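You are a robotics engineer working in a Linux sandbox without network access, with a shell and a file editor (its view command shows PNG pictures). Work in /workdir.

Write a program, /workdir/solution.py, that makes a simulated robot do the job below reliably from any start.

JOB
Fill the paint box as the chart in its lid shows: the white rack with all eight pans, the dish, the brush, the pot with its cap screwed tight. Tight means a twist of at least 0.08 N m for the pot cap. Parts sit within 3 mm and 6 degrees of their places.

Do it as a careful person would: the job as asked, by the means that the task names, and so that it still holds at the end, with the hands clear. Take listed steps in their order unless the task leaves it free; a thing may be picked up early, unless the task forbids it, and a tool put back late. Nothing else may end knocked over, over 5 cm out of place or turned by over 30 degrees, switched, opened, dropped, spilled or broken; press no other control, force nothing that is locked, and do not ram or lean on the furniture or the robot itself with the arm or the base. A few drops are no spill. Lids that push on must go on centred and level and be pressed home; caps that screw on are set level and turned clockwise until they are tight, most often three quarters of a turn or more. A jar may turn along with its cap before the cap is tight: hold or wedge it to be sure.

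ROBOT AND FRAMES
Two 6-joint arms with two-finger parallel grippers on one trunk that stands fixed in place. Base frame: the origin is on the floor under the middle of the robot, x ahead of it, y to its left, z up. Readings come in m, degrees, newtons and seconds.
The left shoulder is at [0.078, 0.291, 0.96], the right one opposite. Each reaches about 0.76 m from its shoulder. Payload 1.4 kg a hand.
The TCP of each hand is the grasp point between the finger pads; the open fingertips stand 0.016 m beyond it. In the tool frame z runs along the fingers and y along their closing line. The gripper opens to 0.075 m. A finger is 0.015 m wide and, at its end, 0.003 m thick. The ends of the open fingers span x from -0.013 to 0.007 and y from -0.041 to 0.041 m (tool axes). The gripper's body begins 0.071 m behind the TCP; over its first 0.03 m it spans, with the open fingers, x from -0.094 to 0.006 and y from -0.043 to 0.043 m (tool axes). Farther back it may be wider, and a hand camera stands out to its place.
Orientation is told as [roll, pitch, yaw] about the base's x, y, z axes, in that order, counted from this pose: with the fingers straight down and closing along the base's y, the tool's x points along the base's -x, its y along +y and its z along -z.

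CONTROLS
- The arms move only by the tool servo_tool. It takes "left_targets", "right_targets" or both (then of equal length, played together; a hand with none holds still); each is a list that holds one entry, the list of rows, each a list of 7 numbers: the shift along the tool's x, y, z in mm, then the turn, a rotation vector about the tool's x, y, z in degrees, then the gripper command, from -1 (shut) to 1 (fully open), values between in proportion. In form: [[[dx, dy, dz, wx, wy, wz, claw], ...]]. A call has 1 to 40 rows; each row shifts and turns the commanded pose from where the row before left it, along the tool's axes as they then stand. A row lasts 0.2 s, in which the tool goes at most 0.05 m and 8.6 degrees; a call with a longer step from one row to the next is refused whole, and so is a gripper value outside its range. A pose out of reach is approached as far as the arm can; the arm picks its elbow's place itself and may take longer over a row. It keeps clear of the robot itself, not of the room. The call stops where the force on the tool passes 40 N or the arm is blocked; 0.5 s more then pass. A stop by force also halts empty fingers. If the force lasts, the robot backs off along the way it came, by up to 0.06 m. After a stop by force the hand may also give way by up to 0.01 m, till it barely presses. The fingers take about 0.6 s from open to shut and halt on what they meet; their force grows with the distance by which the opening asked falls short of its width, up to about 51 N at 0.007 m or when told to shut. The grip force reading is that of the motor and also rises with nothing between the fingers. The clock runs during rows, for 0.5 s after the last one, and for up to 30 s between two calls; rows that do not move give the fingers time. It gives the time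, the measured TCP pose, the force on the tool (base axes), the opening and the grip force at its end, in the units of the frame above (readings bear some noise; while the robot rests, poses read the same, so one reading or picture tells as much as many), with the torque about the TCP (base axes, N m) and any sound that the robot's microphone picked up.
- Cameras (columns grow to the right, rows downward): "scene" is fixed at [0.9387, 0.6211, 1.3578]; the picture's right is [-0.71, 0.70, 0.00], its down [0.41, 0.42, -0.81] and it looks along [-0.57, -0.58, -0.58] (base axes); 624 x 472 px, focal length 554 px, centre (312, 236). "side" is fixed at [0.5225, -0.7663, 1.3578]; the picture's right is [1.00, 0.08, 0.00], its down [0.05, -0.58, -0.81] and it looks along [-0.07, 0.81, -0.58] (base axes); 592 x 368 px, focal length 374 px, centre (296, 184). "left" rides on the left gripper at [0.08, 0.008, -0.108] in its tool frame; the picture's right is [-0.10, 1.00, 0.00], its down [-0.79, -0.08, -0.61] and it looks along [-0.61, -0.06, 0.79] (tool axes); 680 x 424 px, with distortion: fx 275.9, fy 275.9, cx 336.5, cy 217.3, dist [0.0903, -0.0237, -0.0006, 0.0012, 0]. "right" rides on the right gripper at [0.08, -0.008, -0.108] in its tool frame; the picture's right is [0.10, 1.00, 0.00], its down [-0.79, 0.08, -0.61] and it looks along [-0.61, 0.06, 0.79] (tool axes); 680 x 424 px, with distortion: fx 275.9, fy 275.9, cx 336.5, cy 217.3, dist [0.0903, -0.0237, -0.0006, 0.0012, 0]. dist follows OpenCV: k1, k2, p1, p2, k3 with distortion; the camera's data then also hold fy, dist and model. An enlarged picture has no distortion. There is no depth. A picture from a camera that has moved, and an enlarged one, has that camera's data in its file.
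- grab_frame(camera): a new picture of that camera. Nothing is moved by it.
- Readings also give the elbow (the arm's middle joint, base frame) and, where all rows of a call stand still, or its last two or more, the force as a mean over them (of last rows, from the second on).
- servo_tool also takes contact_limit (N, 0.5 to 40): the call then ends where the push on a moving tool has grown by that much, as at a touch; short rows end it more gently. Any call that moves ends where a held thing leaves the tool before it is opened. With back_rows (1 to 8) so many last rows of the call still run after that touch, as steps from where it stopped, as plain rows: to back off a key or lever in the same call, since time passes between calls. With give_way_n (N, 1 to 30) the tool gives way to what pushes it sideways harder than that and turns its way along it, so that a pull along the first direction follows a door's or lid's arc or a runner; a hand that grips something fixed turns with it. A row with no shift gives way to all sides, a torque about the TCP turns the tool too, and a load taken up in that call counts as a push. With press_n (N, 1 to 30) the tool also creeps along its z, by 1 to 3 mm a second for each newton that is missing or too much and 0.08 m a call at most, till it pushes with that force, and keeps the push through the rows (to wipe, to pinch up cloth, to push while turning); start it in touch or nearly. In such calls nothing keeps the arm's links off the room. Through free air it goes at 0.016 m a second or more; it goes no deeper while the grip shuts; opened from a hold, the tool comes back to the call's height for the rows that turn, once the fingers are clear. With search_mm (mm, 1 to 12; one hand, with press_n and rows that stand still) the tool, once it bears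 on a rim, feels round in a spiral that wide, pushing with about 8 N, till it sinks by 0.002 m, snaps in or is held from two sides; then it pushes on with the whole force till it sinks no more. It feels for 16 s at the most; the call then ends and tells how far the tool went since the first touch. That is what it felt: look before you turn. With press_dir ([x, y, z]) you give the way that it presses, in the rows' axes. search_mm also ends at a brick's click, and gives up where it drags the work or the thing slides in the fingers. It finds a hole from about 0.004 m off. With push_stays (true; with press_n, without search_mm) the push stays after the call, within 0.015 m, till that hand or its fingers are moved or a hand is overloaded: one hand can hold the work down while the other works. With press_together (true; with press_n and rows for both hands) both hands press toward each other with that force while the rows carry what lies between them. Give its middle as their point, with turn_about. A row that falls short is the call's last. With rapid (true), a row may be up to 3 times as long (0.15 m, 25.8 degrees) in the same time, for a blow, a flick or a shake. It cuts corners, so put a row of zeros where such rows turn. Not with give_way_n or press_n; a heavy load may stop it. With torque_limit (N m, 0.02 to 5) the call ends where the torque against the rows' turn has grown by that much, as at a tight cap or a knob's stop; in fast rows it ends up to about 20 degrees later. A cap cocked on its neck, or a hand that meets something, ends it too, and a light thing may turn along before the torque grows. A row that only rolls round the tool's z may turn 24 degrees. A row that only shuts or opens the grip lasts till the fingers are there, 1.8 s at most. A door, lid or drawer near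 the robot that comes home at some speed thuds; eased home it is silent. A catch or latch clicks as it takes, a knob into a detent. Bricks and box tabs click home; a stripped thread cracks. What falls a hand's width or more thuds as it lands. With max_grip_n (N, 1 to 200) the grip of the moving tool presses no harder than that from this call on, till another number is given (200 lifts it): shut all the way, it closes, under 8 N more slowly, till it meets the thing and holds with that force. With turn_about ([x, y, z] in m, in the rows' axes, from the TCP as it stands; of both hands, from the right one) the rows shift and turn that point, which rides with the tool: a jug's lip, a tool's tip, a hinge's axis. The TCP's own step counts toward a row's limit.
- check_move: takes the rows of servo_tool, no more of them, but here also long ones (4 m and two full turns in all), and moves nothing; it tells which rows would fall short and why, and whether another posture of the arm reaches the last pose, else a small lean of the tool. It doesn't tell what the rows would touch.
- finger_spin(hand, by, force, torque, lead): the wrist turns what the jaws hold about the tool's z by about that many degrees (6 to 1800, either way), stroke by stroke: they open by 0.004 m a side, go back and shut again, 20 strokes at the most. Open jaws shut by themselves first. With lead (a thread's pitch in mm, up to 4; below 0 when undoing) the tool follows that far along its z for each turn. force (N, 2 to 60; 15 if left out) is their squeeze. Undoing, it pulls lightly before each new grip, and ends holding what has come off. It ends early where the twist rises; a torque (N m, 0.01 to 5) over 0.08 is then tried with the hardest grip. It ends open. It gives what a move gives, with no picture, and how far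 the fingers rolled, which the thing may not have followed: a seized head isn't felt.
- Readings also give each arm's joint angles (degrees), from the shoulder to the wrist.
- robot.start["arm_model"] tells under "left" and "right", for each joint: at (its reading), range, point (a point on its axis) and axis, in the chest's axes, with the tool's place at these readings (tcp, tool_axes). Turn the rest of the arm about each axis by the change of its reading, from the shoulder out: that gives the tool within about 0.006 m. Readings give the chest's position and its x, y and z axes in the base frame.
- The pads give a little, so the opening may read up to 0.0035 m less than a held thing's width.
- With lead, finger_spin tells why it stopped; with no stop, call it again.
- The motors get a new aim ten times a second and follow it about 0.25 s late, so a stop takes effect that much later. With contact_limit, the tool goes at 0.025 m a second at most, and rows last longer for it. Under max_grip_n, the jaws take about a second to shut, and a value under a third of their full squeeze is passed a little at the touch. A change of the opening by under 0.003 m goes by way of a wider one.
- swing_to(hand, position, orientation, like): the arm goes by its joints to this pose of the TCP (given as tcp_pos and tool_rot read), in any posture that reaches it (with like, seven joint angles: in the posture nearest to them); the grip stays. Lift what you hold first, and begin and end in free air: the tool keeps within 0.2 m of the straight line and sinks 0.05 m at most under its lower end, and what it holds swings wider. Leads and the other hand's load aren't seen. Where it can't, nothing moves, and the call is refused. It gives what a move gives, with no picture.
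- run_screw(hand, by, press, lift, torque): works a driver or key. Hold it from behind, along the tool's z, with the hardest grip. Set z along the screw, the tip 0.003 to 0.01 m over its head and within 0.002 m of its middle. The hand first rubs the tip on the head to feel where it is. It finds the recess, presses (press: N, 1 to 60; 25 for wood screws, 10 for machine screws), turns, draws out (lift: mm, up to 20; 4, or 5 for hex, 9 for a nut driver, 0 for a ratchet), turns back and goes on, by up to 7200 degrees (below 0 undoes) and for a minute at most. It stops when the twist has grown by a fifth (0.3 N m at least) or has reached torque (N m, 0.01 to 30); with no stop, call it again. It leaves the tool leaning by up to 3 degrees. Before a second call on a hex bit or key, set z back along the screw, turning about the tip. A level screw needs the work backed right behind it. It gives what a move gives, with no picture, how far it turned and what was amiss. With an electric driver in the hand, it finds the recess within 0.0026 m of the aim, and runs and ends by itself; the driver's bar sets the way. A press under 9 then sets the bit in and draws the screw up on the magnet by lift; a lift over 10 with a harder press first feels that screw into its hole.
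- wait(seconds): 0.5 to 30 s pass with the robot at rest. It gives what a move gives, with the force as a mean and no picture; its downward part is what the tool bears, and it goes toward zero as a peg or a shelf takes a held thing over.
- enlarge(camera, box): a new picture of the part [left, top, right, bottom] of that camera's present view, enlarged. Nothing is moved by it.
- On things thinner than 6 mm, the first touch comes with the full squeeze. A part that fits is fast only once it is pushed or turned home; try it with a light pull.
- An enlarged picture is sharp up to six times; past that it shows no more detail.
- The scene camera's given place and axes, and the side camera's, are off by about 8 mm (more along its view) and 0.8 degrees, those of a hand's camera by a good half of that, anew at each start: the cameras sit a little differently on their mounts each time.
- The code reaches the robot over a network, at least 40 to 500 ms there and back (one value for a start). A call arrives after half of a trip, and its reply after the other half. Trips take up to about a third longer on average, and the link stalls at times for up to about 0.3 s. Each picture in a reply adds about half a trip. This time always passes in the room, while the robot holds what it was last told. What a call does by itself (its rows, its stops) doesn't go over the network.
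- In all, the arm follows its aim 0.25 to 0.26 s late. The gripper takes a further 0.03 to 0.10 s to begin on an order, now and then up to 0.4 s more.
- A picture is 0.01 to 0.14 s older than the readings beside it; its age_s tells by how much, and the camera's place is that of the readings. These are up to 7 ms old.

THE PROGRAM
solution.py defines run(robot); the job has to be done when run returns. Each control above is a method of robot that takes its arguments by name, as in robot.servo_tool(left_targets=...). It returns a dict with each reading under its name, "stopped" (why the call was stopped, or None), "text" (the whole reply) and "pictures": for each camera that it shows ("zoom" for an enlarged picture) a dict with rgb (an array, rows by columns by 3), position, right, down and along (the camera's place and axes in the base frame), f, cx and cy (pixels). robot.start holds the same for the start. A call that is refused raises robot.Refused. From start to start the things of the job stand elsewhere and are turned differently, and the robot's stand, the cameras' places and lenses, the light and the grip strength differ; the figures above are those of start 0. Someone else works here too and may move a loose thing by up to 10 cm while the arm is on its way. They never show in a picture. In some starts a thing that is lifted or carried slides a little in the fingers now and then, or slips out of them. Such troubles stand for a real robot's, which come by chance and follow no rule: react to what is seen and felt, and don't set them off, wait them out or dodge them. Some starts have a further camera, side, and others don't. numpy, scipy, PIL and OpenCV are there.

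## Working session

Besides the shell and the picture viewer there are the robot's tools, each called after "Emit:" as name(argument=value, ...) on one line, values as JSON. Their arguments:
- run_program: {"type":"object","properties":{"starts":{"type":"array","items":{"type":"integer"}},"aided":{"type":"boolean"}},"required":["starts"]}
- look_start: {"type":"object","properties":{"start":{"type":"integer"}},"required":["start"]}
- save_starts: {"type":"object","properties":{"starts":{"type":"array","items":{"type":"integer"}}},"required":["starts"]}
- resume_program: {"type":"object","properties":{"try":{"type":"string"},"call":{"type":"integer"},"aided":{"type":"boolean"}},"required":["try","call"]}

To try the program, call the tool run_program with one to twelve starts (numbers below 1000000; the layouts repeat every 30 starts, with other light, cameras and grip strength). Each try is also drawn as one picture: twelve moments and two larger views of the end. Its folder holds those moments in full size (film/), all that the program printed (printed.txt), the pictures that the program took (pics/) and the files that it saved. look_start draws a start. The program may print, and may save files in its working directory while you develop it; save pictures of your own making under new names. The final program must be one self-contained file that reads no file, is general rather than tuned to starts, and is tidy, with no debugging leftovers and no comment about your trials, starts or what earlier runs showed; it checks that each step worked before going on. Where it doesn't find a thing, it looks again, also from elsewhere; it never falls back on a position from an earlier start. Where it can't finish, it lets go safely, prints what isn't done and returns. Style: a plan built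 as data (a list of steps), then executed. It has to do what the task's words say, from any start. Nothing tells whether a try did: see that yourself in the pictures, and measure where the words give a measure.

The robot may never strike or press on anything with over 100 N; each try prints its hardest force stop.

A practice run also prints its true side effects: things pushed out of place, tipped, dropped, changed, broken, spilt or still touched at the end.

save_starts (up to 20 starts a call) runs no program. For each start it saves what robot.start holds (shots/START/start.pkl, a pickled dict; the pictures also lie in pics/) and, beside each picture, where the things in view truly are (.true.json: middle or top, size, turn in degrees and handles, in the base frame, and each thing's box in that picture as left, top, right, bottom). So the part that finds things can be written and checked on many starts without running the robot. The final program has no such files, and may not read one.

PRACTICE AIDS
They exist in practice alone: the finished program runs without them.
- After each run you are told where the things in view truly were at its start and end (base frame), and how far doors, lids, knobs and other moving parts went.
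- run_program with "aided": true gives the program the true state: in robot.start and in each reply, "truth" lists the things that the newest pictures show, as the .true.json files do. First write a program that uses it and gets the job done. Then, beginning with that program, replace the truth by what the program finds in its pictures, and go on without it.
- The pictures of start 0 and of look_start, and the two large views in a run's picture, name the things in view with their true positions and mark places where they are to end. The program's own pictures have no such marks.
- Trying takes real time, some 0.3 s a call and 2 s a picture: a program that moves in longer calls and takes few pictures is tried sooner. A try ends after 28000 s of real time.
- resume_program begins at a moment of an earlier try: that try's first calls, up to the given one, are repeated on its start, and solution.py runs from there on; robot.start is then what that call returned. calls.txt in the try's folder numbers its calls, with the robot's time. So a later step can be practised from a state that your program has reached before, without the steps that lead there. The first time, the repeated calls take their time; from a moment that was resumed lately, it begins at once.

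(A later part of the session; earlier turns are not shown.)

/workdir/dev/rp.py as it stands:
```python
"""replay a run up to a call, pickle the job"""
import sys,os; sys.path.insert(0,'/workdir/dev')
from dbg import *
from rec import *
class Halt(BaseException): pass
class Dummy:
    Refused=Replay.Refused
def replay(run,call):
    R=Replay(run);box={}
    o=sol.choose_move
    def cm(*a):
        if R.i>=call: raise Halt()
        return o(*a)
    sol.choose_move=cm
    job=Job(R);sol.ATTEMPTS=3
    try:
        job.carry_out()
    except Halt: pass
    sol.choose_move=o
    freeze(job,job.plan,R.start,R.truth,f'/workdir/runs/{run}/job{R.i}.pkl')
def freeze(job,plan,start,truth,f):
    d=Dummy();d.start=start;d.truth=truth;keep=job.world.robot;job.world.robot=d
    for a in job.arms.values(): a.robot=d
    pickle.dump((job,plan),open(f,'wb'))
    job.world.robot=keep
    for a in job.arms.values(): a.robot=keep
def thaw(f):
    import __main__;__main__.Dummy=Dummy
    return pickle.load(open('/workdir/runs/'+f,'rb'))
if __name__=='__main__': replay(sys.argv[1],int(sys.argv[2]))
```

```bash
cd /workdir; cat src/c_vision.py; sed -n 265,274p src/g_world.py
```

```text
# ---------------------------------------------------------------- finding and measuring shapes in a picture

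SHEEN = np.array([18, 16, 14])
CELL = 0.002
TABLE_CELLS = np.stack(np.meshgrid(np.arange(0.22, 0.86, CELL), np.arange(-0.66, 0.62, CELL), [TABLE], indexing="ij"), -1)[:, :, 0]
# A fit: the pose, how well edges and colours agree with it, the share in view, and what it tells the filter.
Fit = namedtuple("Fit", "pose quality colours shown information pull floor")
NO_FIT = Fit(None, 0.0, 0.0, 0.0, None, None, None)


def mismatch(rgb, colour):
    """The squared distance of colours from a material's, which shade may darken and sheen may lighten."""
    colour = np.asarray(colour, np.float32)
    cov = 0.17 ** 2 * np.outer(colour, colour) + np.outer(SHEEN, SHEEN) + 55 * np.eye(3)
    return (((rgb - colour) @ np.linalg.cholesky(np.linalg.inv(cov)).astype(np.float32)) ** 2).sum(-1)


def likeness(rgb, colour):
    """The chance that colours are a material's, rather than the table's or something else's."""
    own, table = (np.exp(-0.5 * mismatch(rgb, c)) for c in (colour, COLOURS["table"]))
    return own / (own + table + 0.003)


def wooden(rgb):
    red, green, blue = np.moveaxis(rgb + 1.0, -1, 0)
    return (np.abs((green - 0.6 * blue) / red - 0.42) < 0.13) & (blue / red < 0.48) & (red > 0.3 * COLOURS["table"][0])


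def camera_pose(picture):
    U, _, V = np.linalg.svd(np.c_[picture["right"], picture["down"], picture["along"]])
    return pose(U @ V, picture["position"])


class View:
    """A picture without distortion, brought to the brightness of COLOURS by the table in it, unless that lies in deep shade."""

    def __init__(self, picture, name, camera, exposures):
        rgb, self.f, self.name, self.camera, self.T = picture["rgb"], float(picture["f"]), name, camera, camera.pose
        self.centre, self.size = np.array([picture["cx"], picture["cy"]]) - 0.5, np.array(rgb.shape[1::-1])
        if "dist" in picture:
            rgb = self.straighten(rgb, picture.get("fy", self.f), np.array(picture["dist"], float))
        red, green, blue = rgb[::4, ::4].reshape(-1, 3).T + 1.0
        table = (np.abs(green / red - 0.54) < 0.1) & (blue / red < 0.28)
        if not exposures or table.mean() > 0.15:
            exposures.append(np.median(red[table]) / COLOURS["table"][0] if table.any() else 1.0)
        exposure = max(exposures[-1], 0.7 * np.percentile(exposures, 80))
        self.rgb, self.blurred = rgb.astype(np.float32) / np.float32(exposure), {}

    def straighten(self, rgb, fy, distortion):
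        lens = np.array([[self.f, 0, self.centre[0]], [0, fy, self.centre[1]], [0, 0, 1]])
        border = np.array([[[0, 0]], [[0, self.centre[1]]], [[self.centre[0], 0]]], float)
        rays = cv2.undistortPoints(border, lens, distortion)
        self.f = (np.linalg.norm(border - self.centre, axis=2) / np.linalg.norm(rays, axis=2)).max()
        ideal = np.array([[self.f, 0, self.centre[0]], [0, self.f, self.centre[1]], [0, 0, 1]])
        maps = cv2.initUndistortRectifyMap(lens, distortion, None, ideal, rgb.shape[1::-1], cv2.CV_32FC1)
        return cv2.remap(rgb, *maps, cv2.INTER_CUBIC, borderMode=cv2.BORDER_REPLICATE)

    @property
    def eye(self):
        return self.T[:3, 3]

    def project(self, points):
        local = (points - self.eye) @ self.T[:3, :3]
        return self.f * local[..., :2] / np.maximum(local[..., 2:], 1e-3) + self.centre

    def rays(self, pixels):
        rays = np.c_[(pixels - self.centre) / self.f, np.ones(len(pixels))] @ self.T[:3, :3].T
        return rays / np.linalg.norm(rays, axis=1)[:, None]

    def inside(self, pixels):
        return ((pixels > 3) & (pixels < self.size - 4)).all(-1)

    def sample(self, pixels, blur=0.7):
        """The colours at a two-dimensional array of pixels."""
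        blur = round(blur, 1)
        if blur not in self.blurred:
            self.blurred[blur] = cv2.GaussianBlur(self.rgb, (0, 0), blur)
        pixels = np.clip(pixels, -9, 4000).astype(np.float32)
        return cv2.remap(self.blurred[blur], pixels[..., 0], pixels[..., 1], cv2.INTER_LINEAR, borderMode=cv2.BORDER_REPLICATE)

    def looks_down_on(self, point):
        return self.eye[2] - point[2] > 0.36 * np.linalg.norm(self.eye - point)

    def shaded(self, colours, pixels):
        """The colours expected at some pixels, each as dark or light as the picture has those of its kind."""
        shades = (self.sample(pixels[None])[0] * colours).sum(1) / (colours ** 2).sum(1)
        kinds = np.unique(colours.round(), axis=0, return_inverse=True)[1].ravel()
        for kind in range(kinds.max() + 1):
            shades[kinds == kind] = np.median(np.r_[shades[kinds == kind], 1, 1])
        return colours * np.clip(shades, 0.4, 1.25)[:, None]

    def beside(self, items):
        """A mask of the pixels that the items leave free."""
        mask = np.ones(self.size[::-1], np.float32)
        for shape, T in items:
            points = apply(T, shape.points)
            points = points[(points - self.eye) @ self.T[:3, 2] > 0.01]
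            if len(points):
                cv2.fillConvexPoly(mask, cv2.convexHull(self.project(points).round().astype(np.int32)), 0)
        return mask

    def from_above(self, image, height=0.0):
        """An image laid out on the table's cells."""
        pixels = np.clip(self.project(TABLE_CELLS + height * UP), -9, 4000).astype(np.float32)
        return cv2.remap(image, pixels[..., 0], pixels[..., 1], cv2.INTER_LINEAR)

    def trace(self, items, pixels):
        """What each pixel should show: depth, which item, the surface's normal and its colour."""
        rays, count = self.rays(pixels), len(pixels)
        depth, item = np.full(count, 8.0), np.full(count, -1)
        normal, colour = np.tile(UP, (count, 1)), np.tile(np.array(COLOURS["table"], float), (count, 1))
        for k, (shape, T) in enumerate(items):
            middle = apply(T, shape.middle) - self.eye
            near = np.flatnonzero(middle @ middle - (rays @ middle) ** 2 < shape.radius ** 2)
            if len(near):
                far, face = shape.cast(apply(inverse(T), self.eye), rays[near] @ T[:3, :3])
                hit = far < depth[near]
                near, face = near[hit], face[hit]
                depth[near], item[near] = far[hit], k
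                normal[near], colour[near] = shape.planes[face, :3] @ T[:3, :3].T, shape.colours[face]
        light = np.clip(normal[:, 2:], 0, 1)
        return depth, item, normal, colour * (light + (1 - light) * np.array([0.66, 0.57, 0.52]))


class Outline:
    """The edges of a shape that a view should show, with the step in colour expected across each."""

    def __init__(self, view, shape, T, others, most, gap):
        self.view, items = view, [(shape, T), *others]
        points = apply(T, shape.points)
        pixels, distance = view.project(points), np.linalg.norm(points - view.eye, axis=1)
        along = view.project(points + shape.tangents @ T[:3, :3].T * 1e-4) - pixels
        length = np.linalg.norm(along, axis=1)
        chosen = np.flatnonzero(view.inside(pixels) & (length * distance / view.f > 0.25e-4))
        chosen = np.random.default_rng(0).permutation(chosen)[:most]
        pixels, distance = pixels[chosen], distance[chosen]
        across = along[chosen, ::-1] * [-1, 1] / length[chosen, None]

        def both_sides(gap):
            return [a.reshape(2, len(pixels), *a.shape[1:])
                    for a in view.trace(items, np.vstack([pixels - gap * across, pixels + gap * across]))]

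        depth, item, normal, colour = both_sides(0.15)
        slack = 4e-4 + distance / view.f
        seen = ((np.abs(depth - distance) < slack) & (item == 0)).any(0) & (depth.min(0) > distance - slack)
        seen &= (np.abs(colour[0] - colour[1]).max(1) > 25) | ((normal[0] * normal[1]).sum(1) < 0.8)
        chosen, pixels, across = chosen[seen], pixels[seen], across[seen]
        colours = both_sides(gap)[3]
        axis, power = self.contrast(*colours)
        strong = (power > 0.6) & (colours.max((0, 2)) > 80)
        self.points, self.across, self.colours = shape.points[chosen[strong]], across[strong], colours[:, strong]
        self.axis, self.weight = axis[strong] / power[strong, None], np.clip(power[strong] / 6, 0.15, 1)

    @staticmethod
    def contrast(a, b):
        """The direction in colour that tells two sides apart best, and how well it does."""
        noise = 0.05 * (a[:, :, None] * a[:, None] + b[:, :, None] * b[:, None]) + 150 * np.eye(3)
        axis = np.linalg.solve(noise, (b - a)[:, :, None])[:, :, 0]
        return axis, (axis * (b - a)).sum(1)

    def allow_for_shade(self, T):
        pixels = self.view.project(apply(T, self.points)) + np.array([-2.5, 2.5])[:, None, None] * self.across
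        axis, power = self.contrast(*self.view.shaded(np.vstack(self.colours), np.vstack(pixels)).reshape(2, -1, 3))
        self.axis = axis / np.maximum(power, 0.8)[:, None]

    def scores(self, poses, blur, most=170):
        """How well the edges show for each of many poses."""
        points = self.points[:most] @ poses[:, :3, :3].transpose(0, 2, 1) + poses[:, None, :3, 3]
        pixels, across = self.view.project(points), self.across[:most] * (1 + 1.2 * blur)
        step = self.view.sample(pixels + across, blur) - self.view.sample(pixels - across, blur)
        step = np.clip(np.einsum("pnc,nc->pn", step, self.axis[:most]), -0.15, 0.5) * self.view.inside(pixels)
        return 2 * step @ self.weight[:most] / self.weight[:most].sum()

    def match(self, T, reach):
        """The nearest strong edge in the picture across each point, and its strength."""
        pixels, span = self.view.project(apply(T, self.points)), np.arange(-reach - 3, reach + 4)
        profile = (self.view.sample(pixels[:, None] + span[:, None] * self.across[:, None]) * self.axis[:, None]).sum(2)
        slope, span = 0.7 * (profile[:, 3:-1] - profile[:, 1:-3]) + 0.3 * (profile[:, 4:] - profile[:, :-4]), span[3:-3]
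        before, at, after = slope[:, :-2], slope[:, 1:-1], slope[:, 2:]
        peak = (at >= before) & (at > after)
        best = (peak * (np.clip(at, 0, 0.5) + 0.1 * at) * np.exp(-0.5 * (span / (0.7 * reach)) ** 2)).argmax(1)
        before, at, after, peak = (a[np.arange(len(best)), best] for a in (before, at, after, peak))
        found = span[best] + np.clip(0.5 * (before - after) / np.minimum(before - 2 * at + after, -1e-6), -0.5, 0.5)
        return pixels + found[:, None] * self.across, np.clip(at / 0.3 - 0.2, 0, 1) * peak * self.view.inside(pixels)

    def misfit(self, T, found):
        return ((found - self.view.project(apply(T, self.points))) * self.across).sum(1)

    def slopes(self, T, directions):
        """How far each point moves along its direction in the picture for a twist of the shape."""
        view, points = self.view, apply(T, self.points)
        local = (points - view.eye) @ view.T[:3, :3]
        way = np.c_[directions, -(directions * local[:, :2]).sum(1) / local[:, 2]] * view.f / local[:, 2:] @ view.T[:3, :3].T
        return np.c_[way, np.cross(points - T[:3, 3], way)]


def search(view, shape, T, doubt, others):
    """The pose within the doubt at which the edges show best, from a coarse grid to a fine one."""
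    prior, root, limit = T, np.linalg.cholesky(doubt), np.inf
    while True:
        outline = Outline(view, shape, T, others, 900, 2.5)
        if len(outline.points) < 12:
            return T
        J = np.vstack([outline.slopes(T, a) for a in (outline.across, outline.across[:, ::-1] * [-1, 1])]) @ root
        power, modes = np.linalg.eigh(J.T @ J / len(outline.points))
        size = np.sqrt(np.maximum(power, 1e-9))
        span, step = np.minimum(3 * size, limit), 2.0
        while np.prod(2 * np.round(span / step) + 1) > 3000:
            step *= 1.1
        grid = np.stack(np.meshgrid(*[np.arange(-n, n + 1) for n in np.round(span / step)]), -1).reshape(-1, 6)
        twists = (grid * step / size) @ (root @ modes).T
        poses = np.tile(T, (len(twists), 1, 1))
        poses[:, :3, :3] = Rotation.from_rotvec(twists[:, 3:]).as_matrix() @ T[:3, :3]
        poses[:, :3, 3] += twists[:, :3]
        surprise = (np.linalg.solve(root, (twists + offset(T, prior)).T) ** 2).sum(0)
        T = poses[(outline.scores(poses, max(0.7, 0.4 * step)) - 0.005 * surprise).argmax()]
        if step < 3.5:
            return T
        limit = min(1.2 * step, 0.6 * limit)


def surface_check(view, shape, T, others):
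    """The share of a shape that is in view, and the share of its upward faces that have their colour."""
    pixels = view.project(apply(T, shape.faces))
    alone = view.trace([(shape, T)], pixels)[1] == 0
    _, item, normal, colour = view.trace([(shape, T), *others], pixels)
    shown = (item == 0) & view.inside(pixels)
    share, upward = shown.sum() / max(alone.sum(), 1), shown & (normal[:, 2] > 0.6)
    if upward.sum() < 5:
        return share, 1.0
    seen, colour = view.sample(pixels[None, upward])[0], colour[upward].round()
    return share, sum(likeness(seen[(colour == c).all(1)], c).sum() for c in np.unique(colour, axis=0)) / len(seen)


def fit_floor(view, points, origin):
    """The doubt that no number of edge points takes away, as the shapes are not exact."""
    middle = points.mean(0)
    ray, size = middle - view.eye, np.linalg.norm(points.std(0))
    across = 0.08 * MM + 0.25 * np.linalg.norm(ray) / view.f
    floor = np.diag(np.repeat([across, across / size], 3) ** 2)
    floor[:3, :3] += np.outer(ray, ray) * (1.3 * across / size) ** 2
    return lever(origin - middle) @ floor @ lever(origin - middle).T


def measure(view, shape, prior, doubt, others):
    """Fits a shape that is expected at a pose, within a doubt, to the edges in a view."""
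    T, expectation = search(view, shape, prior, doubt, others), np.linalg.inv(doubt)
    for reach in (6, 4, 3, 2):
        if reach in (6, 3):
            outline = Outline(view, shape, T, others, 2000, 1.5)
            if len(outline.points) < 12:
                return NO_FIT
        if reach < 4:
            outline.allow_for_shade(T)
        found, strength = outline.match(T, reach)
        for share in (0.6, 0.45, 0.3, 0.25):
            misfit, J = outline.misfit(T, found), outline.slopes(T, outline.across)
            weight = outline.weight * strength / (1 + (misfit / max(0.8, reach * share)) ** 2) ** 2
            weight *= 2 * min(1, 40 / max(weight.sum(), 1e-9))
            information = J.T @ (J * weight[:, None])
            T = nudge(T, np.linalg.solve(information + expectation, J.T @ (weight * misfit) - expectation @ offset(T, prior)))
    edges = np.average(strength * np.exp(-0.5 * (outline.misfit(T, found) / 1.3) ** 2), weights=outline.weight)
    shown, colours = surface_check(view, shape, T, others)
    floor = fit_floor(view, apply(T, outline.points), T[:3, 3])
    return Fit(T, edges, min(1, 0.25 + colours), shown, information, (information + expectation) @ offset(T, prior), floor)


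def spot(view, colours, patch, yaws, others):
    """The few places and headings where a patch of some colours shows best on the table, beside other things."""
    hx, hy, height = np.array(patch) * MM
    rgb = cv2.GaussianBlur(view.rgb, (0, 0), 0.7)
    mask = view.from_above(np.max([likeness(rgb, COLOURS[colour]) for colour in colours], axis=0) * view.beside(others), height)
    n = int(np.hypot(hx, hy) / CELL) + 6
    x, y = np.mgrid[-n:n + 1, -n:n + 1] * CELL
    responses = []
    for yaw in yaws:
        outside = np.maximum(np.abs(x * np.cos(yaw) + y * np.sin(yaw)) - hx, np.abs(y * np.cos(yaw) - x * np.sin(yaw)) - hy)
        core, ring = outside <= 0, (outside > 0.004) & (outside < 0.01)
        responses.append(cv2.filter2D(mask, -1, (core / core.sum() - 0.8 * ring / ring.sum()).astype(np.float32),
                                      borderType=cv2.BORDER_CONSTANT))
    best, places = np.max(responses, axis=0), []
    while len(places) < 3 and best.max() > 0.15:
        i, j = np.unravel_index(best.argmax(), best.shape)
        places.append(on_table(*TABLE_CELLS[i, j, :2], yaws[np.argmax([r[i, j] for r in responses])]))
        best[np.linalg.norm(TABLE_CELLS - TABLE_CELLS[i, j], axis=2) < 0.025] = 0
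    return places


def ways_of_lying(view, shape, point, faces, others):
    """The poses that fit best of those in which a shape lies on one of some faces near a point, at whatever height."""
    reach = 0.3 * shape.radius + 0.009
    grid = np.array([(x, y, 0) for x in np.linspace(-reach, reach, 13) for y in np.linspace(-reach, reach, 13)])
    pixels = view.project(point + grid)
    ground = np.percentile(np.maximum(view.eye[2] + view.trace(others, pixels)[0] * view.rays(pixels)[:, 2], TABLE), 75)
    blur, ray, ways = max(1, 0.09 * reach * view.f / np.linalg.norm(point - view.eye)), point - view.eye, []
    for face, yaw in itertools.product(faces, np.arange(0, 2 * np.pi, min(15 * DEG, 0.008 / shape.radius))):
        height = min(ground, TABLE + 0.025) + np.abs(face[2]) @ (shape.high - shape.middle)
        T = pose(Rz(yaw) @ face, view.eye + ray * (height - view.eye[2]) / ray[2]) @ shift(*-shape.middle)
        outline = Outline(view, shape, T, [], 400, 2.5)
        if len(outline.points) > 12:
            poses = np.array([shift(*step) @ T for step in grid])
            scores = outline.scores(poses, blur)
            ways.append((scores.max(), poses[scores.argmax()]))
    return sorted(ways, key=lambda way: -way[0])[:8]
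            self.detect(view, part, part.score(fit) + 0.08)

    def note_chart(self, view):
        """Adds how much each swatch in the lid looks like each paint, against the paper under it."""
        view.T, box = view.camera.pose, self.parts["box"]
        pixels = view.project(apply(box.pose, np.array([SWATCHES, CHART_PAPER])))
        shown = view.trace([(LID, box.pose), *self.hands()], pixels.reshape(-1, 2))[1].reshape(2, -1) == 0
        swatch, paper = view.sample(pixels, 1)
        paints = (np.array([COLOURS[paint] for paint in PAINTS]) - 1.7 * SHEEN) / COLOURS["white"]
        distance = np.linalg.norm((swatch / np.maximum(paper, 1))[:, None] - 1.1 * paints, axis=2)
```

```bash
cd /workdir; cat src/b_shapes.py; cat dev/tr.py; cat tools/build.py
```

```text
# ---------------------------------------------------------------- shapes of the parts and the hand

COLOURS = {
    "table": (170, 94, 30), "white": (236, 217, 177), "hollow": (195, 173, 137), "wood": (95, 62, 42),
    "lining": (188, 159, 114), "brass": (190, 130, 25), "teal": (48, 98, 80), "handle": (182, 62, 43),
    "steel": (180, 158, 125), "hair": (100, 58, 35), "beech": (205, 150, 90), "hand": (45, 38, 30),
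    "yellow": (238, 194, 48), "orange": (241, 120, 47), "red": (203, 60, 44), "pink": (242, 151, 150),
    "purple": (120, 69, 120), "blue": (71, 100, 160), "green": (71, 134, 62), "black": (68, 57, 44)}
PAINTS = ("yellow", "orange", "red", "pink", "purple", "blue", "green", "black")


class Shape:
    """A union of convex solids, each given by its corners and material, with points along its edges."""

    def __init__(self, solids, step):
        planes, first, colours, points, tangents, skin = [], [], [], [], [], []
        for corners, material in solids:
            corners = np.asarray(corners, float) * MM
            hull = ConvexHull(corners)
            _, faces, face_of = np.unique(hull.equations.round(5) + 0.0, axis=0, return_index=True, return_inverse=True)
            face_of = face_of.ravel()
            first.append(len(planes))
            planes += list(hull.equations[faces])
            colours += [COLOURS[material]] * len(faces)
            for i, k in np.argwhere(face_of[:, None] < face_of[hull.neighbors]):
                a, b = corners[np.delete(hull.simplices[i], k)]
                length = np.linalg.norm(b - a)
                if length > 0.4 * step * MM:
                    n = max(1, round(length / (step * MM)))
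                    points.append(a + np.outer((np.arange(n) + 0.5) / n, b - a))
                    tangents.append(np.tile((b - a) / length, (n, 1)))
            skin += list(corners[hull.simplices])
        self.planes, self.first = np.array(planes, np.float32), np.array(first)
        self.solid_of = np.searchsorted(self.first, np.arange(len(planes)), side="right") - 1
        self.colours, self.triangles = np.array(colours, float), np.array(skin)
        self.low, self.high = self.triangles.min((0, 1)), self.triangles.max((0, 1))
        self.middle, self.radius = (self.low + self.high) / 2, np.linalg.norm(self.high - self.low) / 2
        points, tangents = np.vstack(points), np.vstack(tangents)
        across = np.cross(tangents, [0.31, 0.53, 0.79])
        across /= np.linalg.norm(across, axis=1)[:, None]
        around = [np.cos(a) * across + np.sin(a) * np.cross(tangents, across) for a in np.arange(8) * np.pi / 4]
        exposed = np.any([self.distance(points + 0.1 * MM * way) > 0 for way in around], axis=0)
        self.points, self.tangents = points[exposed], tangents[exposed]
        self.faces = np.random.default_rng(0).uniform(self.low, self.high, (300, 3))

    def distance(self, points):
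        heights = points.astype(np.float32) @ self.planes[:, :3].T + self.planes[:, 3]
        return np.maximum.reduceat(heights, self.first, axis=1).min(1)

    def cast(self, eye, rays):
        """How far each ray goes before it hits, and the face that it hits."""
        slope = rays.astype(np.float32) @ self.planes[:, :3].T
        with np.errstate(divide="ignore", invalid="ignore"):
            t = -(self.planes[:, :3] @ eye + self.planes[:, 3]).astype(np.float32) / slope
        entry = np.where(slope < 0, t, np.float32(0))
        near = np.maximum.reduceat(entry, self.first, axis=1)
        far = np.minimum.reduceat(np.where(slope < 0, np.float32(9), t), self.first, axis=1)
        near[(near > far) | (near <= 0)] = 9
        return near.min(1), np.where(self.solid_of == near.argmin(1)[:, None], entry, -1).argmax(1)

    def skin(self, gap):
        """Points all over the surface, about `gap` apart."""
        weights = np.array([(i, j, 12 - i - j) for i in range(13) for j in range(13 - i)]) / 12
        points = (weights @ self.triangles).reshape(-1, 3)
        points = np.vstack([self.triangles.reshape(-1, 3), points[self.distance(points) > -0.1 * MM]])
        return points[np.unique(np.floor(points / gap), axis=0, return_index=True)[1]]


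def block(xs, ys, zs, material):
    return [(list(itertools.product(xs, ys, zs)), material)]


def slab(hx, hy, z0, z1, material):
    return block((-hx, hx), (-hy, hy), (z0, z1), material)


def walls(x, y, hx, hy, z0, z1, thick, material, bevel=0.0, drop=0.0):
    """Four walls round an opening of half-sizes hx and hy, bevelled on the inside."""
    section = [(0, z0), (0, z1 - drop), (bevel, z1), (thick, z1), (thick, z0)]
    ring = [(1, 1), (-1, 1), (-1, -1), (1, -1)]
    return [([(x + sx * (hx + out), y + sy * (hy + out), z) for sx, sy in (ring[k - 1], ring[k])
              for out, z in section], material) for k in range(4)]


def lathe(profile, material, sides=16):
    angles = np.arange(sides) * 2 * np.pi / sides
    return [([(r * np.cos(a), r * np.sin(a), z) for r, z in profile for a in angles], material)]


def tube(inner, outer, z0, z1, material, sides=20):
    angles = np.arange(sides + 1) * 2 * np.pi / sides
    return [([(r * np.cos(a), r * np.sin(a), z) for a in angles[k:k + 2] for r in (inner, outer)
              for z in (z0, z1)], material) for k in range(sides)]


def placed(T, solids):
    return [(apply(T, np.asarray(corners, float) * MM) / MM, material) for corners, material in solids]


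# The box's x points from its front to its hinge; long things lie along their own y; z is 0 underneath.
LINING, WELL_FLOOR = 8.2, 3.8 * MM
WELLS = [side * (20.5 + 25.5 * k) for side, k in [(1, 3), (1, 2), (1, 1), (1, 0), (-1, 0), (-1, 1), (-1, 2), (-1, 3)]]
POCKETS = {"rack": (39.5, 0, 18.3, 111.4, 13.2), "dish": (-8, -30, 18.3, 60.5, 12.2),
           "pot": (-21, 85, 20.3, 20.3, 16.2), "brush": (-48, -30, 9.6, 81.4, 10.8)}
HINGE = pose(Ry(110 * DEG), (0.0695, 0, 0.018))
SWATCHES = apply(HINGE, np.array([(-107, y, 25.5) for y in WELLS]) * MM)
CHART_PAPER = apply(HINGE, np.array([(-83, y, 25.5) for y in WELLS]) * MM)
BRUSH_AXIS = pose(Rx(-np.pi / 2), (0, 0, 0.006))


def box_shape():
    solids = walls(0, 0, 61, 118.3, 0.8, 17.7, 6.7, "wood") + slab(61, 118.3, 0.8, LINING, "lining")
    for x, y, hx, hy, rim in POCKETS.values():
        solids += walls(x, y, hx, hy, LINING, rim, 3.1, "wood", 0.3, 1)
    x = POCKETS["brush"][0]
    for y in (0, -60):
        for xs, zs in (((x - 9.4, x + 9.4), (LINING, 15.7)), ((x - 9.4, x - 6.9), (15.7, 26)), ((x + 6.9, x + 9.4), (15.7, 26))):
            solids += block(xs, (y - 3.9, y + 3.9), zs, "brass")
    return Shape(solids, 4)


def lid_shape():
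    return Shape(placed(HINGE, walls(-69.5, 0, 61, 118.3, 0, 30, 6.7, "wood")
                        + block((-137.5, -1.5), (-125, 125), (26, 30), "wood")), 6)


@functools.cache
def rack_shape(pans=()):
    """The rack, with the pans that are given by their paint and well."""
    solids = slab(18.1, 109.4, 0.8, 3.4, "hollow") + slab(11.6, 5.3, 3.4, 26.5, "white")
    for y in WELLS:
        solids += walls(0, y, 15.2, 9.5, 3.4, 9.4, 2.9, "white", 0.8, 3.7)
    for paint, y in pans:
        solids += placed(shift(0, y, WELL_FLOOR), pan_solids(paint))
    return Shape(solids, 2.5)


def dish_shape():
    solids = slab(16.3, 58.2, 0.8, 2.3, "hollow")
    for y in (-40.1, 0, 40.1):
        solids += walls(0, y, 16.3, 18.1, 0.8, 15.8, 1.8, "white")
    return Shape(solids, 2.5)


def brush_shape():
    return Shape(placed(BRUSH_AXIS, lathe([(4, 78), (5.6, 65), (5.6, -38)], "handle")
                        + lathe([(5.5, -38), (4, -58)], "steel")
                        + lathe([(4, -58), (4.3, -65), (0.3, -79)], "hair")), 2.5)


def pan_solids(paint):
    cake = [(sx * (14.1 - inset), sy * (8.7 - inset), z) for sx in (-1, 1) for sy in (-1, 1)
            for inset, z in ((0, 13.2), (0, 14.9), (0.7, 15.6))]
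    return slab(15, 9.5, 0.4, 13.2, "white") + [(cake, paint)]


def pot_shape():
    return Shape(slab(19.9, 19.9, 0.8, 20.1, "teal") + tube(11.6, 14.5, 20.1, 27.8, "teal"), 2)


def cap_shape():
    return Shape(lathe([(18.6, 0.8), (18.6, 10.7), (18.4, 11.5)], "white", 32), 2)


def stand_shape():
    """A red foot with an upright rod, which is no part of the job and must not be knocked over."""
    return Shape(lathe([(55, 0.8), (55, 6)], "handle", 32) + slab(7, 7, 6, 40, "beech") + slab(3.5, 3.5, 40, 197, "beech"), 4)


def finger_solids(side):
    """In the tool's frame with the hand shut: sections of z, back x, front x, inner y and outer y."""
    sections = [(16, -5.7, 6.5, 0, 2.85), (-10.4, -27.7, 6.3, 0.5, 7.6), (-20, -37.6, 6.6, 1.5, 11.2),
                (-41.9, -55.4, 6.4, 2.3, 20.5), (-55, -96, 6.5, 2, 26), (-70, -96, 6.5, 2, 26)]
    return [([(x, side * y, z) for z, *sizes in sections[k:k + 2] for x in sizes[:2] for y in sizes[2:]], "hand")
            for k in range(5)]


FINGERS = {side: Shape(finger_solids(side), 1.5) for side in (-1, 1)}
PALM = Shape(block((-94, 6.5), (-43, 43), (-87, -69), "hand") + block((-72, -16), (-28, 28), (-195, -87), "hand"), 8)
CAMERA = Shape(block((68, 104), (-24, 24), (-140, -103), "hand") + block((-16, 70), (-14, 14), (-135, -108), "hand"), 8)


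def hand_items(T, width):
    return [(FINGERS[side], T @ shift(y=side * width / 2)) for side in (-1, 1)] + [(PALM, T)]
"""dev: wraps the job with logging"""
import sys,time,traceback,os
from dbg import *
from rec import Rec
class T: pass
class Halt(BaseException): pass
INV={b:a for a,b in NAME.items()}
def install(robot,pics=True):
    G=T();G.robot=robot;G.n=0;G.job=None
    os.makedirs('dbg',exist_ok=True)
    def clock():
        for n,k,r in robot.log[::-1]:
            if 'clock' in r: return r['clock']
    def P(*a): print('[%d %.0f]'%(len(robot.log)-1,clock()),*a,file=G.f,flush=True)
    G.P=P;G.f=open('trace.txt','w')
    def wrap(cls,name,after=None,before=None):
        o=getattr(cls,name)
        def f(self,*a,**k):
            if before: before(self,*a,**k)
            r=o(self,*a,**k)
            if after: after(self,r,*a,**k)
            return r
        setattr(cls,name,f)
    def lean(m): return np.arccos(-m.hold[2,2])/DEG*np.sign(LEANS[m.grasp%len(LEANS)]+1e-6)
    def terr(part):
        t=robot.truth.get(INV.get(part.name))
        return '' if not t else 'err %s z %.3f tilt %s'%(perr(part.name,part.pose,tpose(t)).round(1),t['centre'][2],t['tilt'])
    wrap(Job,'approach',before=lambda s,m:P('PICK',m.part.name,m.arm.hand,'w',m.grip.width,'lean %.0f cost %.1f %.1f'%(lean(m),m.pick.cost,m.place.cost),'spot' if m.spot is not None else '','q',(m.arm.posture(m.part.pose@m.pick.turn@m.hold)/DEG).round()),
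        after=lambda s,r,m:P(' approached',r,terr(m.part)))
    wrap(Job,'take',after=lambda s,r,m:P(' held w %.1f'%(m.arm.width*1e3),'in hand',offset(m.part.local,inverse(m.hold))*U))
    def tru(part,home,seat):
        if INV[part.name] not in robot.truth or INV[home.name] not in robot.truth: return ''
        R=robot.truth[INV[home.name]];t=robot.truth[INV[part.name]];Th=tpose(R);Th[2,3]=R['foot_top_z'][0]
        per={'pot':90,'rack':180}.get(home.name,360)*DEG;d=yaw_of(home.pose)-yaw_of(Th);Th=Th@pose(Rz(np.round(d/per)*per))
        p=apply(inverse(Th),np.array(t['centre']))-seat[:3,3];p[2]-=part.shape.middle[2]
        return 'true %s yaw %.0f tilt %s'%((p*1e3).round(1),t['yaw']-R['yaw'],t['tilt'])
    G.tru=tru
    def off(part,home,seat): return (offset(inverse(home.pose)@part.pose,seat)*U).round(1)
    wrap(Job,'sight',after=lambda s,r,m,home,seat:P('  sight',off(m.part,home,seat),'q',G.q[-2:],tru(m.part,home,seat)))
    def cs(s,r,view,parts):
        for p in parts:
            st=[x for x in G.plan if x.part==p.name][0]
            P(' SEAT' if p.seat is not None else ' UNSEATED',p.name,G.fits.get(p.name),off(p,p.home,p.seat)if p.seat is not None else '',tru(p,p.home,st.seat))
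    wrap(Job,'check_seats',after=cs)
    def wb(s): G.plan=s.plan
    wrap(Job,'work_through',before=wb)
    wrap(Job,'recover',before=lambda s,m:P(' recover',m.part.name,sys.exc_info()[1]))
    def att(action,*a):
        try: action(*a)
        except Trouble as t: P('TROUBLE',t)
        except Exception: P('TROUBLE BUG');traceback.print_exc(file=G.f);print(traceback.format_exc()[-300:])
    sol.attempt=att
    def lim(s,*a,**k):
        if clock()>G.limit: raise Halt()
    G.limit=2300;wrap(World,'view',before=lim)
    wrap(Job,'look_about',before=lambda s,p:P(' ABOUT',p.name,terr(p)))
    def ls(s,r,v,st):
        if s.parts[st.part].found: P('   found on seat',st.part,s.parts[st.part].seat is not None)
    wrap(Job,'look_on_seat',after=ls)
    def rb(s,view,part):
        import rp
        view.blurred={};G.job.case=(view,part);rp.freeze(G.job,G.plan,robot.start,robot.truth,'case%04d.pkl'%(len(robot.log)-1));G.job.case=None
    wrap(World,'rummage',before=rb,after=lambda s,r,v,p:P('   rummage',p.name,'found' if p.found else 'no',terr(p),'tilt %.0f z %.3f'%(np.arccos(np.clip(p.pose[2,2],-1,1))/DEG,apply(p.pose,p.shape.middle)[2])))
    wrap(Job,'clasp',before=lambda s,m,t,q:m.part.name=='cap' and q not in(15,25) and P('   squeeze',q))
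    wrap(Job,'set_down',before=lambda s,m:P(' set down at',m.spot[:2,3]*1e3,round(yaw_of(m.spot)/DEG)),after=lambda s,r,m:P(' set',m.part.pose[:2,3]*1e3,terr(m.part)))
    wrap(Job,'wind',after=lambda s,r,st,m,u:P('   LOG %.1f'%(s.depth(st)/MM),r,tru(m.part,s.parts['pot'],st.seat)))
    wrap(Frame,'surprise',after=lambda s,r,*a:P('   surprise %.1f'%r))
    wrap(Arm,'glide',after=lambda s,r,X,*a,**k:np.abs(s.error(X,PAD)[:3]).max()>.003 and P('  glide err',(s.error(X,PAD)*U).round(1)))
    G.nud=0
    def nb(s,c): G.nud+=1
    wrap(Arm,'nudge_joints',before=nb)
    def sa(s,r,X,p,t): (G.nud>4 or np.abs(s.error(X,p)*U/t).max()>1) and P('  settle',G.nud,(s.error(X,p)*U).round(1));G.nud=0
    wrap(Arm,'settle',after=sa)
    def pb(s,*a,**k): G.T0=s.tool.pose
    wrap(Arm,'press',before=pb,after=lambda s,r,*a,**k:P('  press moved',(offset(s.tool.pose@shift(*PAD),G.T0@shift(*PAD))*U).round(1),'F',robot.log[-2][2].get(s.hand+'_wrist_force')))
    def snd(s,r,*a,**k):
        x={k:v for k,v in r.items() if 'sound' in k or 'hear' in k}
        if x: P('   SOUND',x)
    wrap(Arm,'send',after=snd)
    def tb(s,v,p): G.was=p.found
    wrap(World,'track',before=tb,after=lambda s,r,v,p:(not p.found or not p.small and p.handling and 'q0.' in G.fits.get(p.name,'') and float(G.fits[p.name][1:5])<.5 and float(G.fits[p.name][-4:])>.3) and P('   LOST' if not p.found else '   weak',p.name,G.fits[p.name],terr(p)))
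    G.q=[];G.view=None;G.fits={}
    def oa(s,r,view,part,*a):
        G.q.append(float(round(r.quality,2)));G.fits[part.name]='q%.2f c%.2f s%.2f'%(r.quality,r.colours,r.shown)
        if r.quality<GOOD_FIT and r.shown>.5: P('   poor',part.name,'%.2f %.2f'%(r.quality,r.shown))
    wrap(World,'observe',after=oa)
    def db(s,v,p,*a): G.before=p.local
    wrap(World,'detect',before=db,after=lambda s,r,view,part,*a:np.abs(part.local-G.before).max()>1e-9 and P('   found',part.name,(part.pose[:2,3]*1e3).round(),terr(part)))
    def flush():
        if G.view and pics:
            v,n=G.view;w=G.job.world;v.T=v.camera.pose
            cv2.imwrite('dbg/%04d.jpg'%n,draw(v,w.items()+w.hands(),1),[1,80])
        G.view=None
    G.flush=flush
    def va(s,r,*a,**k): G.view=(r,len(robot.log)-1)
    wrap(World,'view',before=lambda *a,**k:flush(),after=va)
    wrap(Arm,'send',before=lambda *a,**k:flush())
    def ji(s,r,*a): G.job=s
    wrap(Job,'__init__',after=ji)
    return G
def main(robot,body,pics=True):
    robot=Rec(robot);G=install(robot,pics);t0=time.process_time()
    try: body(robot,G)
    except Halt: print('HALT')
    except Exception: traceback.print_exc(file=G.f);print(traceback.format_exc()[-300:])
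    G.flush();G.P('cpu %.0f'%(time.process_time()-t0));robot.save()
    if G.job:
        t=G.job.world.table;cv2.imwrite('table.png',np.dstack([np.isnan(t.covered)*120,t.known*120,np.nan_to_num(t.covered)*255]).astype(np.uint8)[::-1,::-1])

def inject(G,names,seed=None,chance=1.0):
    """dev: lets go of a carried part at a random moment of its first carry"""
    robot=G.robot;rng=np.random.default_rng(seed or int(abs(robot.start['left_tcp_pos'][0])*1e5+robot.start['left_joint angles'][0]*10));G.left=None;todo=set(names)
    o=Job.take
    def take(s,m):
        o(s,m)
        if m.part.name in todo and rng.random()<chance: todo.discard(m.part.name);G.left=[int(rng.uniform(1,75)),m]
    Job.take=take
    inner=robot.__getattr__('servo_tool')
    def servo(**k):
        if G.left:
            n,m=G.left;key=m.arm.hand+'_targets'
            if not m.part.held: G.left=None
            elif key in k:
                rows=k[key][0]
                if n>=len(rows): G.left[0]-=len(rows)
                else:
                    G.left=None;claw=2*(m.grip.width+9)/75-1
                    r=inner(**{key:[(rows[:n]+[r[:6]+[claw] for r in rows[n:n+2]])]})
                    r=inner(**{key:[[[0]*6+[-1]]*2]});r['stopped']='dev drop'
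                    t=robot.truth[INV[m.part.name]];G.P('DROP',m.part.name,'from',(m.part.pose[:3,3]*1e3).round(),'to',t['centre'],t['tilt'])
                    return r
        return inner(**k)
    robot.servo_tool=servo
import glob,sys
src=[open(f).read().strip('\n') for f in sorted(glob.glob('/workdir/src/[a-z]_*.py'))]
text='\n\n\n'.join(src)+'\n'
open('/workdir/dev/sol.py','w').write(text)
if 'final' in sys.argv: open('/workdir/solution.py','w').write(text)
print(len(text.splitlines()),'lines')
```

```bash
cd /workdir; cat tools/tv.sh tools/tw.sh tools/u1.py; grep -n "cap\|pot" runs/022_start70/trace.txt | cut -c1-190 | tail -60; ls runs/022_start*/case*.pkl | wc -l
```

```text
#!/bin/bash
grep "PICK\|DROP\|ABOUT\|rummage\|recover\|squeeze\|TROUB\|UNSEAT\|SOUND\|poor\|LOST\|weak\|set\b\|cpu\|found\|approached False" runs/$1/trace.txt | cut -c1-${2:-150}
#!/bin/bash
awk -F'[][ ]' -v a=$2 -v b=$3 '$2>=a && $2<=b' runs/$1/trace.txt | grep -v "surprise" | cut -c1-${4:-150}
"""rummage on saved cases"""
import sys,glob,time,os; sys.path.insert(0,'/workdir/dev')
from rp import *
INV={b:a for a,b in NAME.items()}
ims=[]
for f in sys.argv[1:]:
    job,plan=thaw(f);w=job.world;view,part=job.case;part.look=LOOKS[part.name]
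    for p in w.parts.values(): p.shape=SHAPES[p.name]
    w.view=lambda *a:view
    t0=time.time();w.dbg=None;w.rummage(view,part);t=w.robot.truth[INV[part.name]];d=w.dbg
    T=d[3].pose if len(d)>2 else part.pose
    print(f[4:],part.name,part.found,d[:3],'c%.2f'%d[3].colours if len(d)>2 else '','err',((apply(T,part.shape.middle)-t['centre'])*1e3).round(),'tilt %.0f/%d'%(np.arccos(np.clip(T[2,2],-1,1))/DEG,t['tilt']),'%.0fs'%(time.time()-t0),flush=True)
    im=draw(view,[(part.shape,T)],3);u=(view.project(np.array(t['centre']))*3).astype(int);im=np.pad(im,((200,200),(200,200),(0,0)));ims.append(im[max(0,u[1]):max(0,u[1])+400,max(0,u[0]):max(0,u[0])+400])
mont([cv2.resize(i,(250,250)) for i in ims if i.size],'/tmp/a.png',6,250)
406:[705 1778]    poor pot 0.18 0.97
407:[705 1778]    LOST pot q0.18 c1.00 s0.97 err [ 1.9 -2.7  5.4] z 0.792 tilt 0
408:[705 1778]    found pot [560.  86.] err [ 5.2 40.   1. ] z 0.792 tilt 0
409:[707 1784]    poor pot 0.06 0.99
410:[707 1784]    LOST pot q0.06 c0.25 s0.99 err [ 5.5 40.3  1. ] z 0.792 tilt 0
411:[709 1790]    found pot [564.  64.] err [ 9.5 18.2 -0.1] z 0.792 tilt 0
413:[711 1790]  ABOUT cap err [890.2 288.2  -0. ] z 0.006 tilt 0
414:[714 1804]    poor pot 0.09 1.00
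415:[714 1804]    LOST pot q0.09 c0.40 s1.00 err [-4.4 20.1 -0.9] z 0.792 tilt 0
416:[714 1804]    rummage cap no err [890.2 288.2  -0. ] z 0.006 tilt 0 tilt 0 z 0.766
417:[716 1810]    rummage cap no err [890.2 288.2  -0. ] z 0.006 tilt 0 tilt 0 z 0.766
418:[718 1817]    rummage cap no err [890.2 288.2  -0. ] z 0.006 tilt 0 tilt 0 z 0.766
419:[722 1830]    found pot [569.  59.] err [14.  13.1 -7.3] z 0.792 tilt 0
420:[738 1871]    poor pot 0.18 0.97
421:[738 1871]    LOST pot q0.18 c1.00 s0.97 err [ 2.  -1.9  4.5] z 0.792 tilt 0
422:[738 1871]    found pot [560.  87.] err [ 5.1 41.3  1.4] z 0.792 tilt 0
423:[740 1878]    poor pot 0.09 0.99
424:[740 1878]    LOST pot q0.09 c0.25 s0.99 err [ 5.4 41.6  1.4] z 0.792 tilt 0
425:[742 1884]    found pot [565.  65.] err [ 9.7 18.7  0.8] z 0.792 tilt 0
426:[744 1884] TROUBLE the cap is not to be seen
427:[744 1884] TROUBLE the cap is not to be seen
448:[748 1903] PICK pink left w 19 lean 16 cost 2.2 1.7 spot q [ 0. 62. 54. 47. 90. -1.]
455:[766 1946]    poor pot 0.16 1.00
456:[766 1946]    LOST pot q0.16 c0.37 s1.00 err [-4.2 19.2 -1. ] z 0.792 tilt 0
470:[791 2002]  ABOUT pot err [-4.3 20.2 -1. ] z 0.792 tilt 0
471:[793 2006]    rummage pot no err [-4.3 20.2 -1. ] z 0.792 tilt 0 tilt 0 z 0.774
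472:[795 2012]    rummage pot no err [-4.3 20.2 -1. ] z 0.792 tilt 0 tilt 0 z 0.774
473:[797 2019]    rummage pot no err [-4.3 20.2 -1. ] z 0.792 tilt 0 tilt 0 z 0.774
474:[801 2032]    found pot [568.  60.] err [13.3 15.1  2.1] z 0.792 tilt 0
475:[801 2032] PICK pot left w 40 lean 36 cost 3.4 3.4  q [ 30.  55.  73.  22. 109.  28.]
476:[804 2044]    poor pot 0.04 0.93
477:[804 2044]    LOST pot q0.04 c0.84 s0.93 err [13.2 15.2  2.1] z 0.792 tilt 0
479:[804 2044]  ABOUT pot err [13.2 15.2  2.1] z 0.792 tilt 0
480:[806 2049]    rummage pot no err [13.2 15.1  2.1] z 0.792 tilt 0 tilt 0 z 0.774
481:[808 2055]    rummage pot no err [13.2 15.2  2.1] z 0.792 tilt 0 tilt 0 z 0.774
482:[810 2062]    rummage pot no err [13.1 15.1  2.1] z 0.792 tilt 0 tilt 0 z 0.774
483:[814 2075]    found pot [568.  60.] err [13.4 15.   2.6] z 0.792 tilt 0
484:[814 2075] PICK pot left w 40 lean 36 cost 3.4 3.4  q [ 30.  55.  72.  22. 110.  29.]
485:[817 2088]    poor pot 0.05 0.92
486:[817 2088]    LOST pot q0.05 c0.87 s0.92 err [13.5 15.2  2.6] z 0.792 tilt 0
488:[817 2088]  ABOUT pot err [13.5 15.2  2.6] z 0.792 tilt 0
489:[819 2092]    rummage pot no err [13.3 15.2  2.6] z 0.792 tilt 0 tilt 0 z 0.774
490:[821 2098]    rummage pot no err [13.4 15.3  2.6] z 0.792 tilt 0 tilt 0 z 0.774
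491:[823 2105]    rummage pot no err [13.3 15.2  2.6] z 0.792 tilt 0 tilt 0 z 0.774
492:[827 2118]    found pot [568.  60.] err [13.  14.8  1.6] z 0.792 tilt 0
493:[827 2118] PICK pot left w 40 lean 36 cost 3.6 3.5  q [ 30.  54.  73.  21. 109.  28.]
494:[830 2131]    poor pot 0.04 0.92
495:[830 2131]    LOST pot q0.04 c0.85 s0.92 err [13.  14.9  1.7] z 0.792 tilt 0
497:[830 2131]  ABOUT pot err [13.  14.9  1.7] z 0.792 tilt 0
498:[832 2136]    rummage pot no err [13.1 14.8  1.7] z 0.792 tilt 0 tilt 0 z 0.774
499:[834 2141]    rummage pot no err [13.1 14.9  1.7] z 0.792 tilt 0 tilt 0 z 0.774
500:[836 2149]    rummage pot no err [13.1 14.9  1.7] z 0.792 tilt 0 tilt 0 z 0.774
501:[840 2161]    found pot [569.  60.] err [13.6 15.1  2.2] z 0.792 tilt 0
502:[840 2161] PICK pot left w 40 lean 36 cost 3.4 3.5  q [ 30.  55.  72.  22. 110.  28.]
503:[843 2174]    poor pot 0.05 0.92
504:[843 2174]    LOST pot q0.05 c0.84 s0.92 err [13.8 15.4  2.2] z 0.792 tilt 0
506:[843 2174]  ABOUT pot err [13.8 15.4  2.2] z 0.792 tilt 0
507:[845 2178]    rummage pot no err [13.7 15.3  2.2] z 0.792 tilt 0 tilt 0 z 0.774
508:[847 2184]    rummage pot no err [13.7 15.4  2.2] z 0.792 tilt 0 tilt 0 z 0.774
509:[849 2192]    rummage pot no err [13.7 15.2  2.2] z 0.792 tilt 0 tilt 0 z 0.774
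147
```

```bash
cd /workdir; tools/tv.sh 022_start70 170 | grep -n "cap\|pot\|SOUND" | head -50
```

```text
4:[8 13]    found pot [485. -71.] err [-2.5  0.2 -0.3] z 0.774 tilt 0
15:[10 21]    found cap [ 532. -369.] err [-6.2  2.7 -0. ] z 0.766 tilt 0
64:[286 578] PICK rack left w 10.6 lean 24 cost 3.2 2.2 spot q [ 3. 64. 49. 43. 92.  2.]
84:[390 797] PICK pot left w 40 lean 30 cost 3.1 3.6  q [ 45.  63.  53.  42. 111.  42.]
85:[404 837] DROP pot from [487. -69. 792.] to [0.555, 0.046, 0.792] 0
86:[405 838]  recover pot the left arm was stopped: dev drop
88:[407 839]  ABOUT pot err [ 5.3 -1.   0.2] z 0.792 tilt 0
89:[409 843]    rummage pot no err [ 5.3 -1.   0.2] z 0.792 tilt 0 tilt 0 z 0.774
90:[411 849]    rummage pot no err [ 5.3 -1.   0.2] z 0.792 tilt 0 tilt 0 z 0.774
91:[413 856]    rummage pot no err [ 5.3 -1.   0.2] z 0.792 tilt 0 tilt 0 z 0.774
92:[417 869]    found pot [568.  60.] err [13.4 14.3  3.9] z 0.792 tilt 0
93:[417 869] PICK pot left w 40 lean 36 cost 3.2 3.5  q [ 30.  55.  71.  23. 110.  30.]
94:[420 881]    poor pot 0.07 0.90
95:[420 881]    LOST pot q0.07 c0.99 s0.90 err [13.5 14.3  3.9] z 0.792 tilt 0
97:[420 881]  ABOUT pot err [13.5 14.3  3.9] z 0.792 tilt 0
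98:[422 886]    rummage pot no err [13.5 14.3  3.9] z 0.792 tilt 0 tilt 0 z 0.774
99:[424 891]    rummage pot no err [13.6 14.4  3.9] z 0.792 tilt 0 tilt 0 z 0.774
100:[426 899]    rummage pot no err [13.5 14.3  3.9] z 0.792 tilt 0 tilt 0 z 0.774
101:[430 912]    found pot [568.  60.] err [13.2 13.6 -6.8] z 0.792 tilt 0
102:[430 912] PICK pot left w 29 lean 30 cost 3.6 4.0  q [25. 55. 67. 28. 85. -9.]
103:[433 924]    poor pot 0.17 0.95
104:[433 924]    LOST pot q0.17 c0.54 s0.95 err [13.4 13.6 -6.8] z 0.792 tilt 0
106:[433 924]  ABOUT pot err [13.4 13.6 -6.8] z 0.792 tilt 0
107:[435 927]    rummage pot no err [13.3 13.6 -6.8] z 0.792 tilt 0 tilt 0 z 0.774
108:[437 932]    rummage pot no err [13.4 13.7 -6.8] z 0.792 tilt 0 tilt 0 z 0.774
109:[439 940]    rummage pot no err [13.4 13.7 -6.8] z 0.792 tilt 0 tilt 0 z 0.774
110:[443 952]    found pot [568.  59.] err [13.1 13.5 -6.7] z 0.792 tilt 0
111:[443 952] PICK pot left w 29 lean 30 cost 3.6 4.0  q [25. 55. 67. 28. 85. -9.]
112:[446 965]    poor pot 0.16 0.95
113:[446 965]    LOST pot q0.16 c0.57 s0.95 err [13.3 13.5 -6.7] z 0.792 tilt 0
115:[446 965]  ABOUT pot err [13.3 13.5 -6.7] z 0.792 tilt 0
116:[448 968]    rummage pot no err [13.3 13.5 -6.7] z 0.792 tilt 0 tilt 0 z 0.774
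117:[450 973]    rummage pot no err [13.3 13.6 -6.7] z 0.792 tilt 0 tilt 0 z 0.774
118:[452 981]    rummage pot no err [13.3 13.5 -6.7] z 0.792 tilt 0 tilt 0 z 0.774
119:[456 993]    found pot [568.  59.] err [13.2 13.2 -7.1] z 0.792 tilt 0
120:[456 993] PICK pot left w 29 lean 30 cost 3.6 4.0  q [25. 55. 67. 28. 85. -9.]
121:[459 1005]    poor pot 0.16 0.95
122:[459 1005]    LOST pot q0.16 c0.56 s0.95 err [13.3 13.1 -7.1] z 0.792 tilt 0
124:[459 1005]  ABOUT pot err [13.3 13.1 -7.1] z 0.792 tilt 0
125:[461 1009]    rummage pot no err [13.3 13.1 -7.1] z 0.792 tilt 0 tilt 0 z 0.774
126:[463 1014]    rummage pot no err [13.3 13.2 -7.1] z 0.792 tilt 0 tilt 0 z 0.774
127:[465 1022]    rummage pot no err [13.3 13.2 -7.1] z 0.792 tilt 0 tilt 0 z 0.774
128:[469 1033]    found pot [568.  59.] err [13.1 13.4 -6.9] z 0.792 tilt 0
129:[469 1033] PICK pot left w 29 lean 30 cost 3.6 4.0  q [25. 55. 67. 28. 85. -9.]
130:[472 1046]    poor pot 0.17 0.95
131:[472 1046]    LOST pot q0.17 c0.55 s0.95 err [13.3 13.4 -6.9] z 0.792 tilt 0
133:[472 1046]  ABOUT pot err [13.3 13.4 -6.9] z 0.792 tilt 0
134:[474 1049]    rummage pot no err [13.3 13.4 -6.9] z 0.792 tilt 0 tilt 0 z 0.774
135:[476 1054]    rummage pot no err [13.3 13.4 -6.9] z 0.792 tilt 0 tilt 0 z 0.774
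136:[478 1062]    rummage pot no err [13.2 13.3 -6.9] z 0.792 tilt 0 tilt 0 z 0.774
```

```bash
cd /workdir; tools/tv.sh 022_start70 150 | grep "cap\|SOUND" | head -20
```

```text
[10 21]    found cap [ 532. -369.] err [-6.2  2.7 -0. ] z 0.766 tilt 0
[651 1613] PICK cap right w 37 lean 42 cost 3.3 5.8  q [  1.  41. 100.  12. 125.  52.]
[665 1657] DROP cap from [567.  60. 818.] to [-0.323, -0.229, 0.006] 0
[676 1695]  recover cap the cap is not held
[678 1696] TROUBLE the cap is not held
[678 1696]  ABOUT cap err [890.2 288.2  -0. ] z 0.006 tilt 0
[681 1710]    rummage cap no err [890.2 288.2  -0. ] z 0.006 tilt 0 tilt 0 z 0.766
[683 1715]    rummage cap no err [890.2 288.2  -0. ] z 0.006 tilt 0 tilt 0 z 0.766
[685 1723]    rummage cap no err [890.2 288.2  -0. ] z 0.006 tilt 0 tilt 0 z 0.766
[711 1790]  ABOUT cap err [890.2 288.2  -0. ] z 0.006 tilt 0
[714 1804]    rummage cap no err [890.2 288.2  -0. ] z 0.006 tilt 0 tilt 0 z 0.766
[716 1810]    rummage cap no err [890.2 288.2  -0. ] z 0.006 tilt 0 tilt 0 z 0.766
[718 1817]    rummage cap no err [890.2 288.2  -0. ] z 0.006 tilt 0 tilt 0 z 0.766
[744 1884] TROUBLE the cap is not to be seen
[744 1884] TROUBLE the cap is not to be seen
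```

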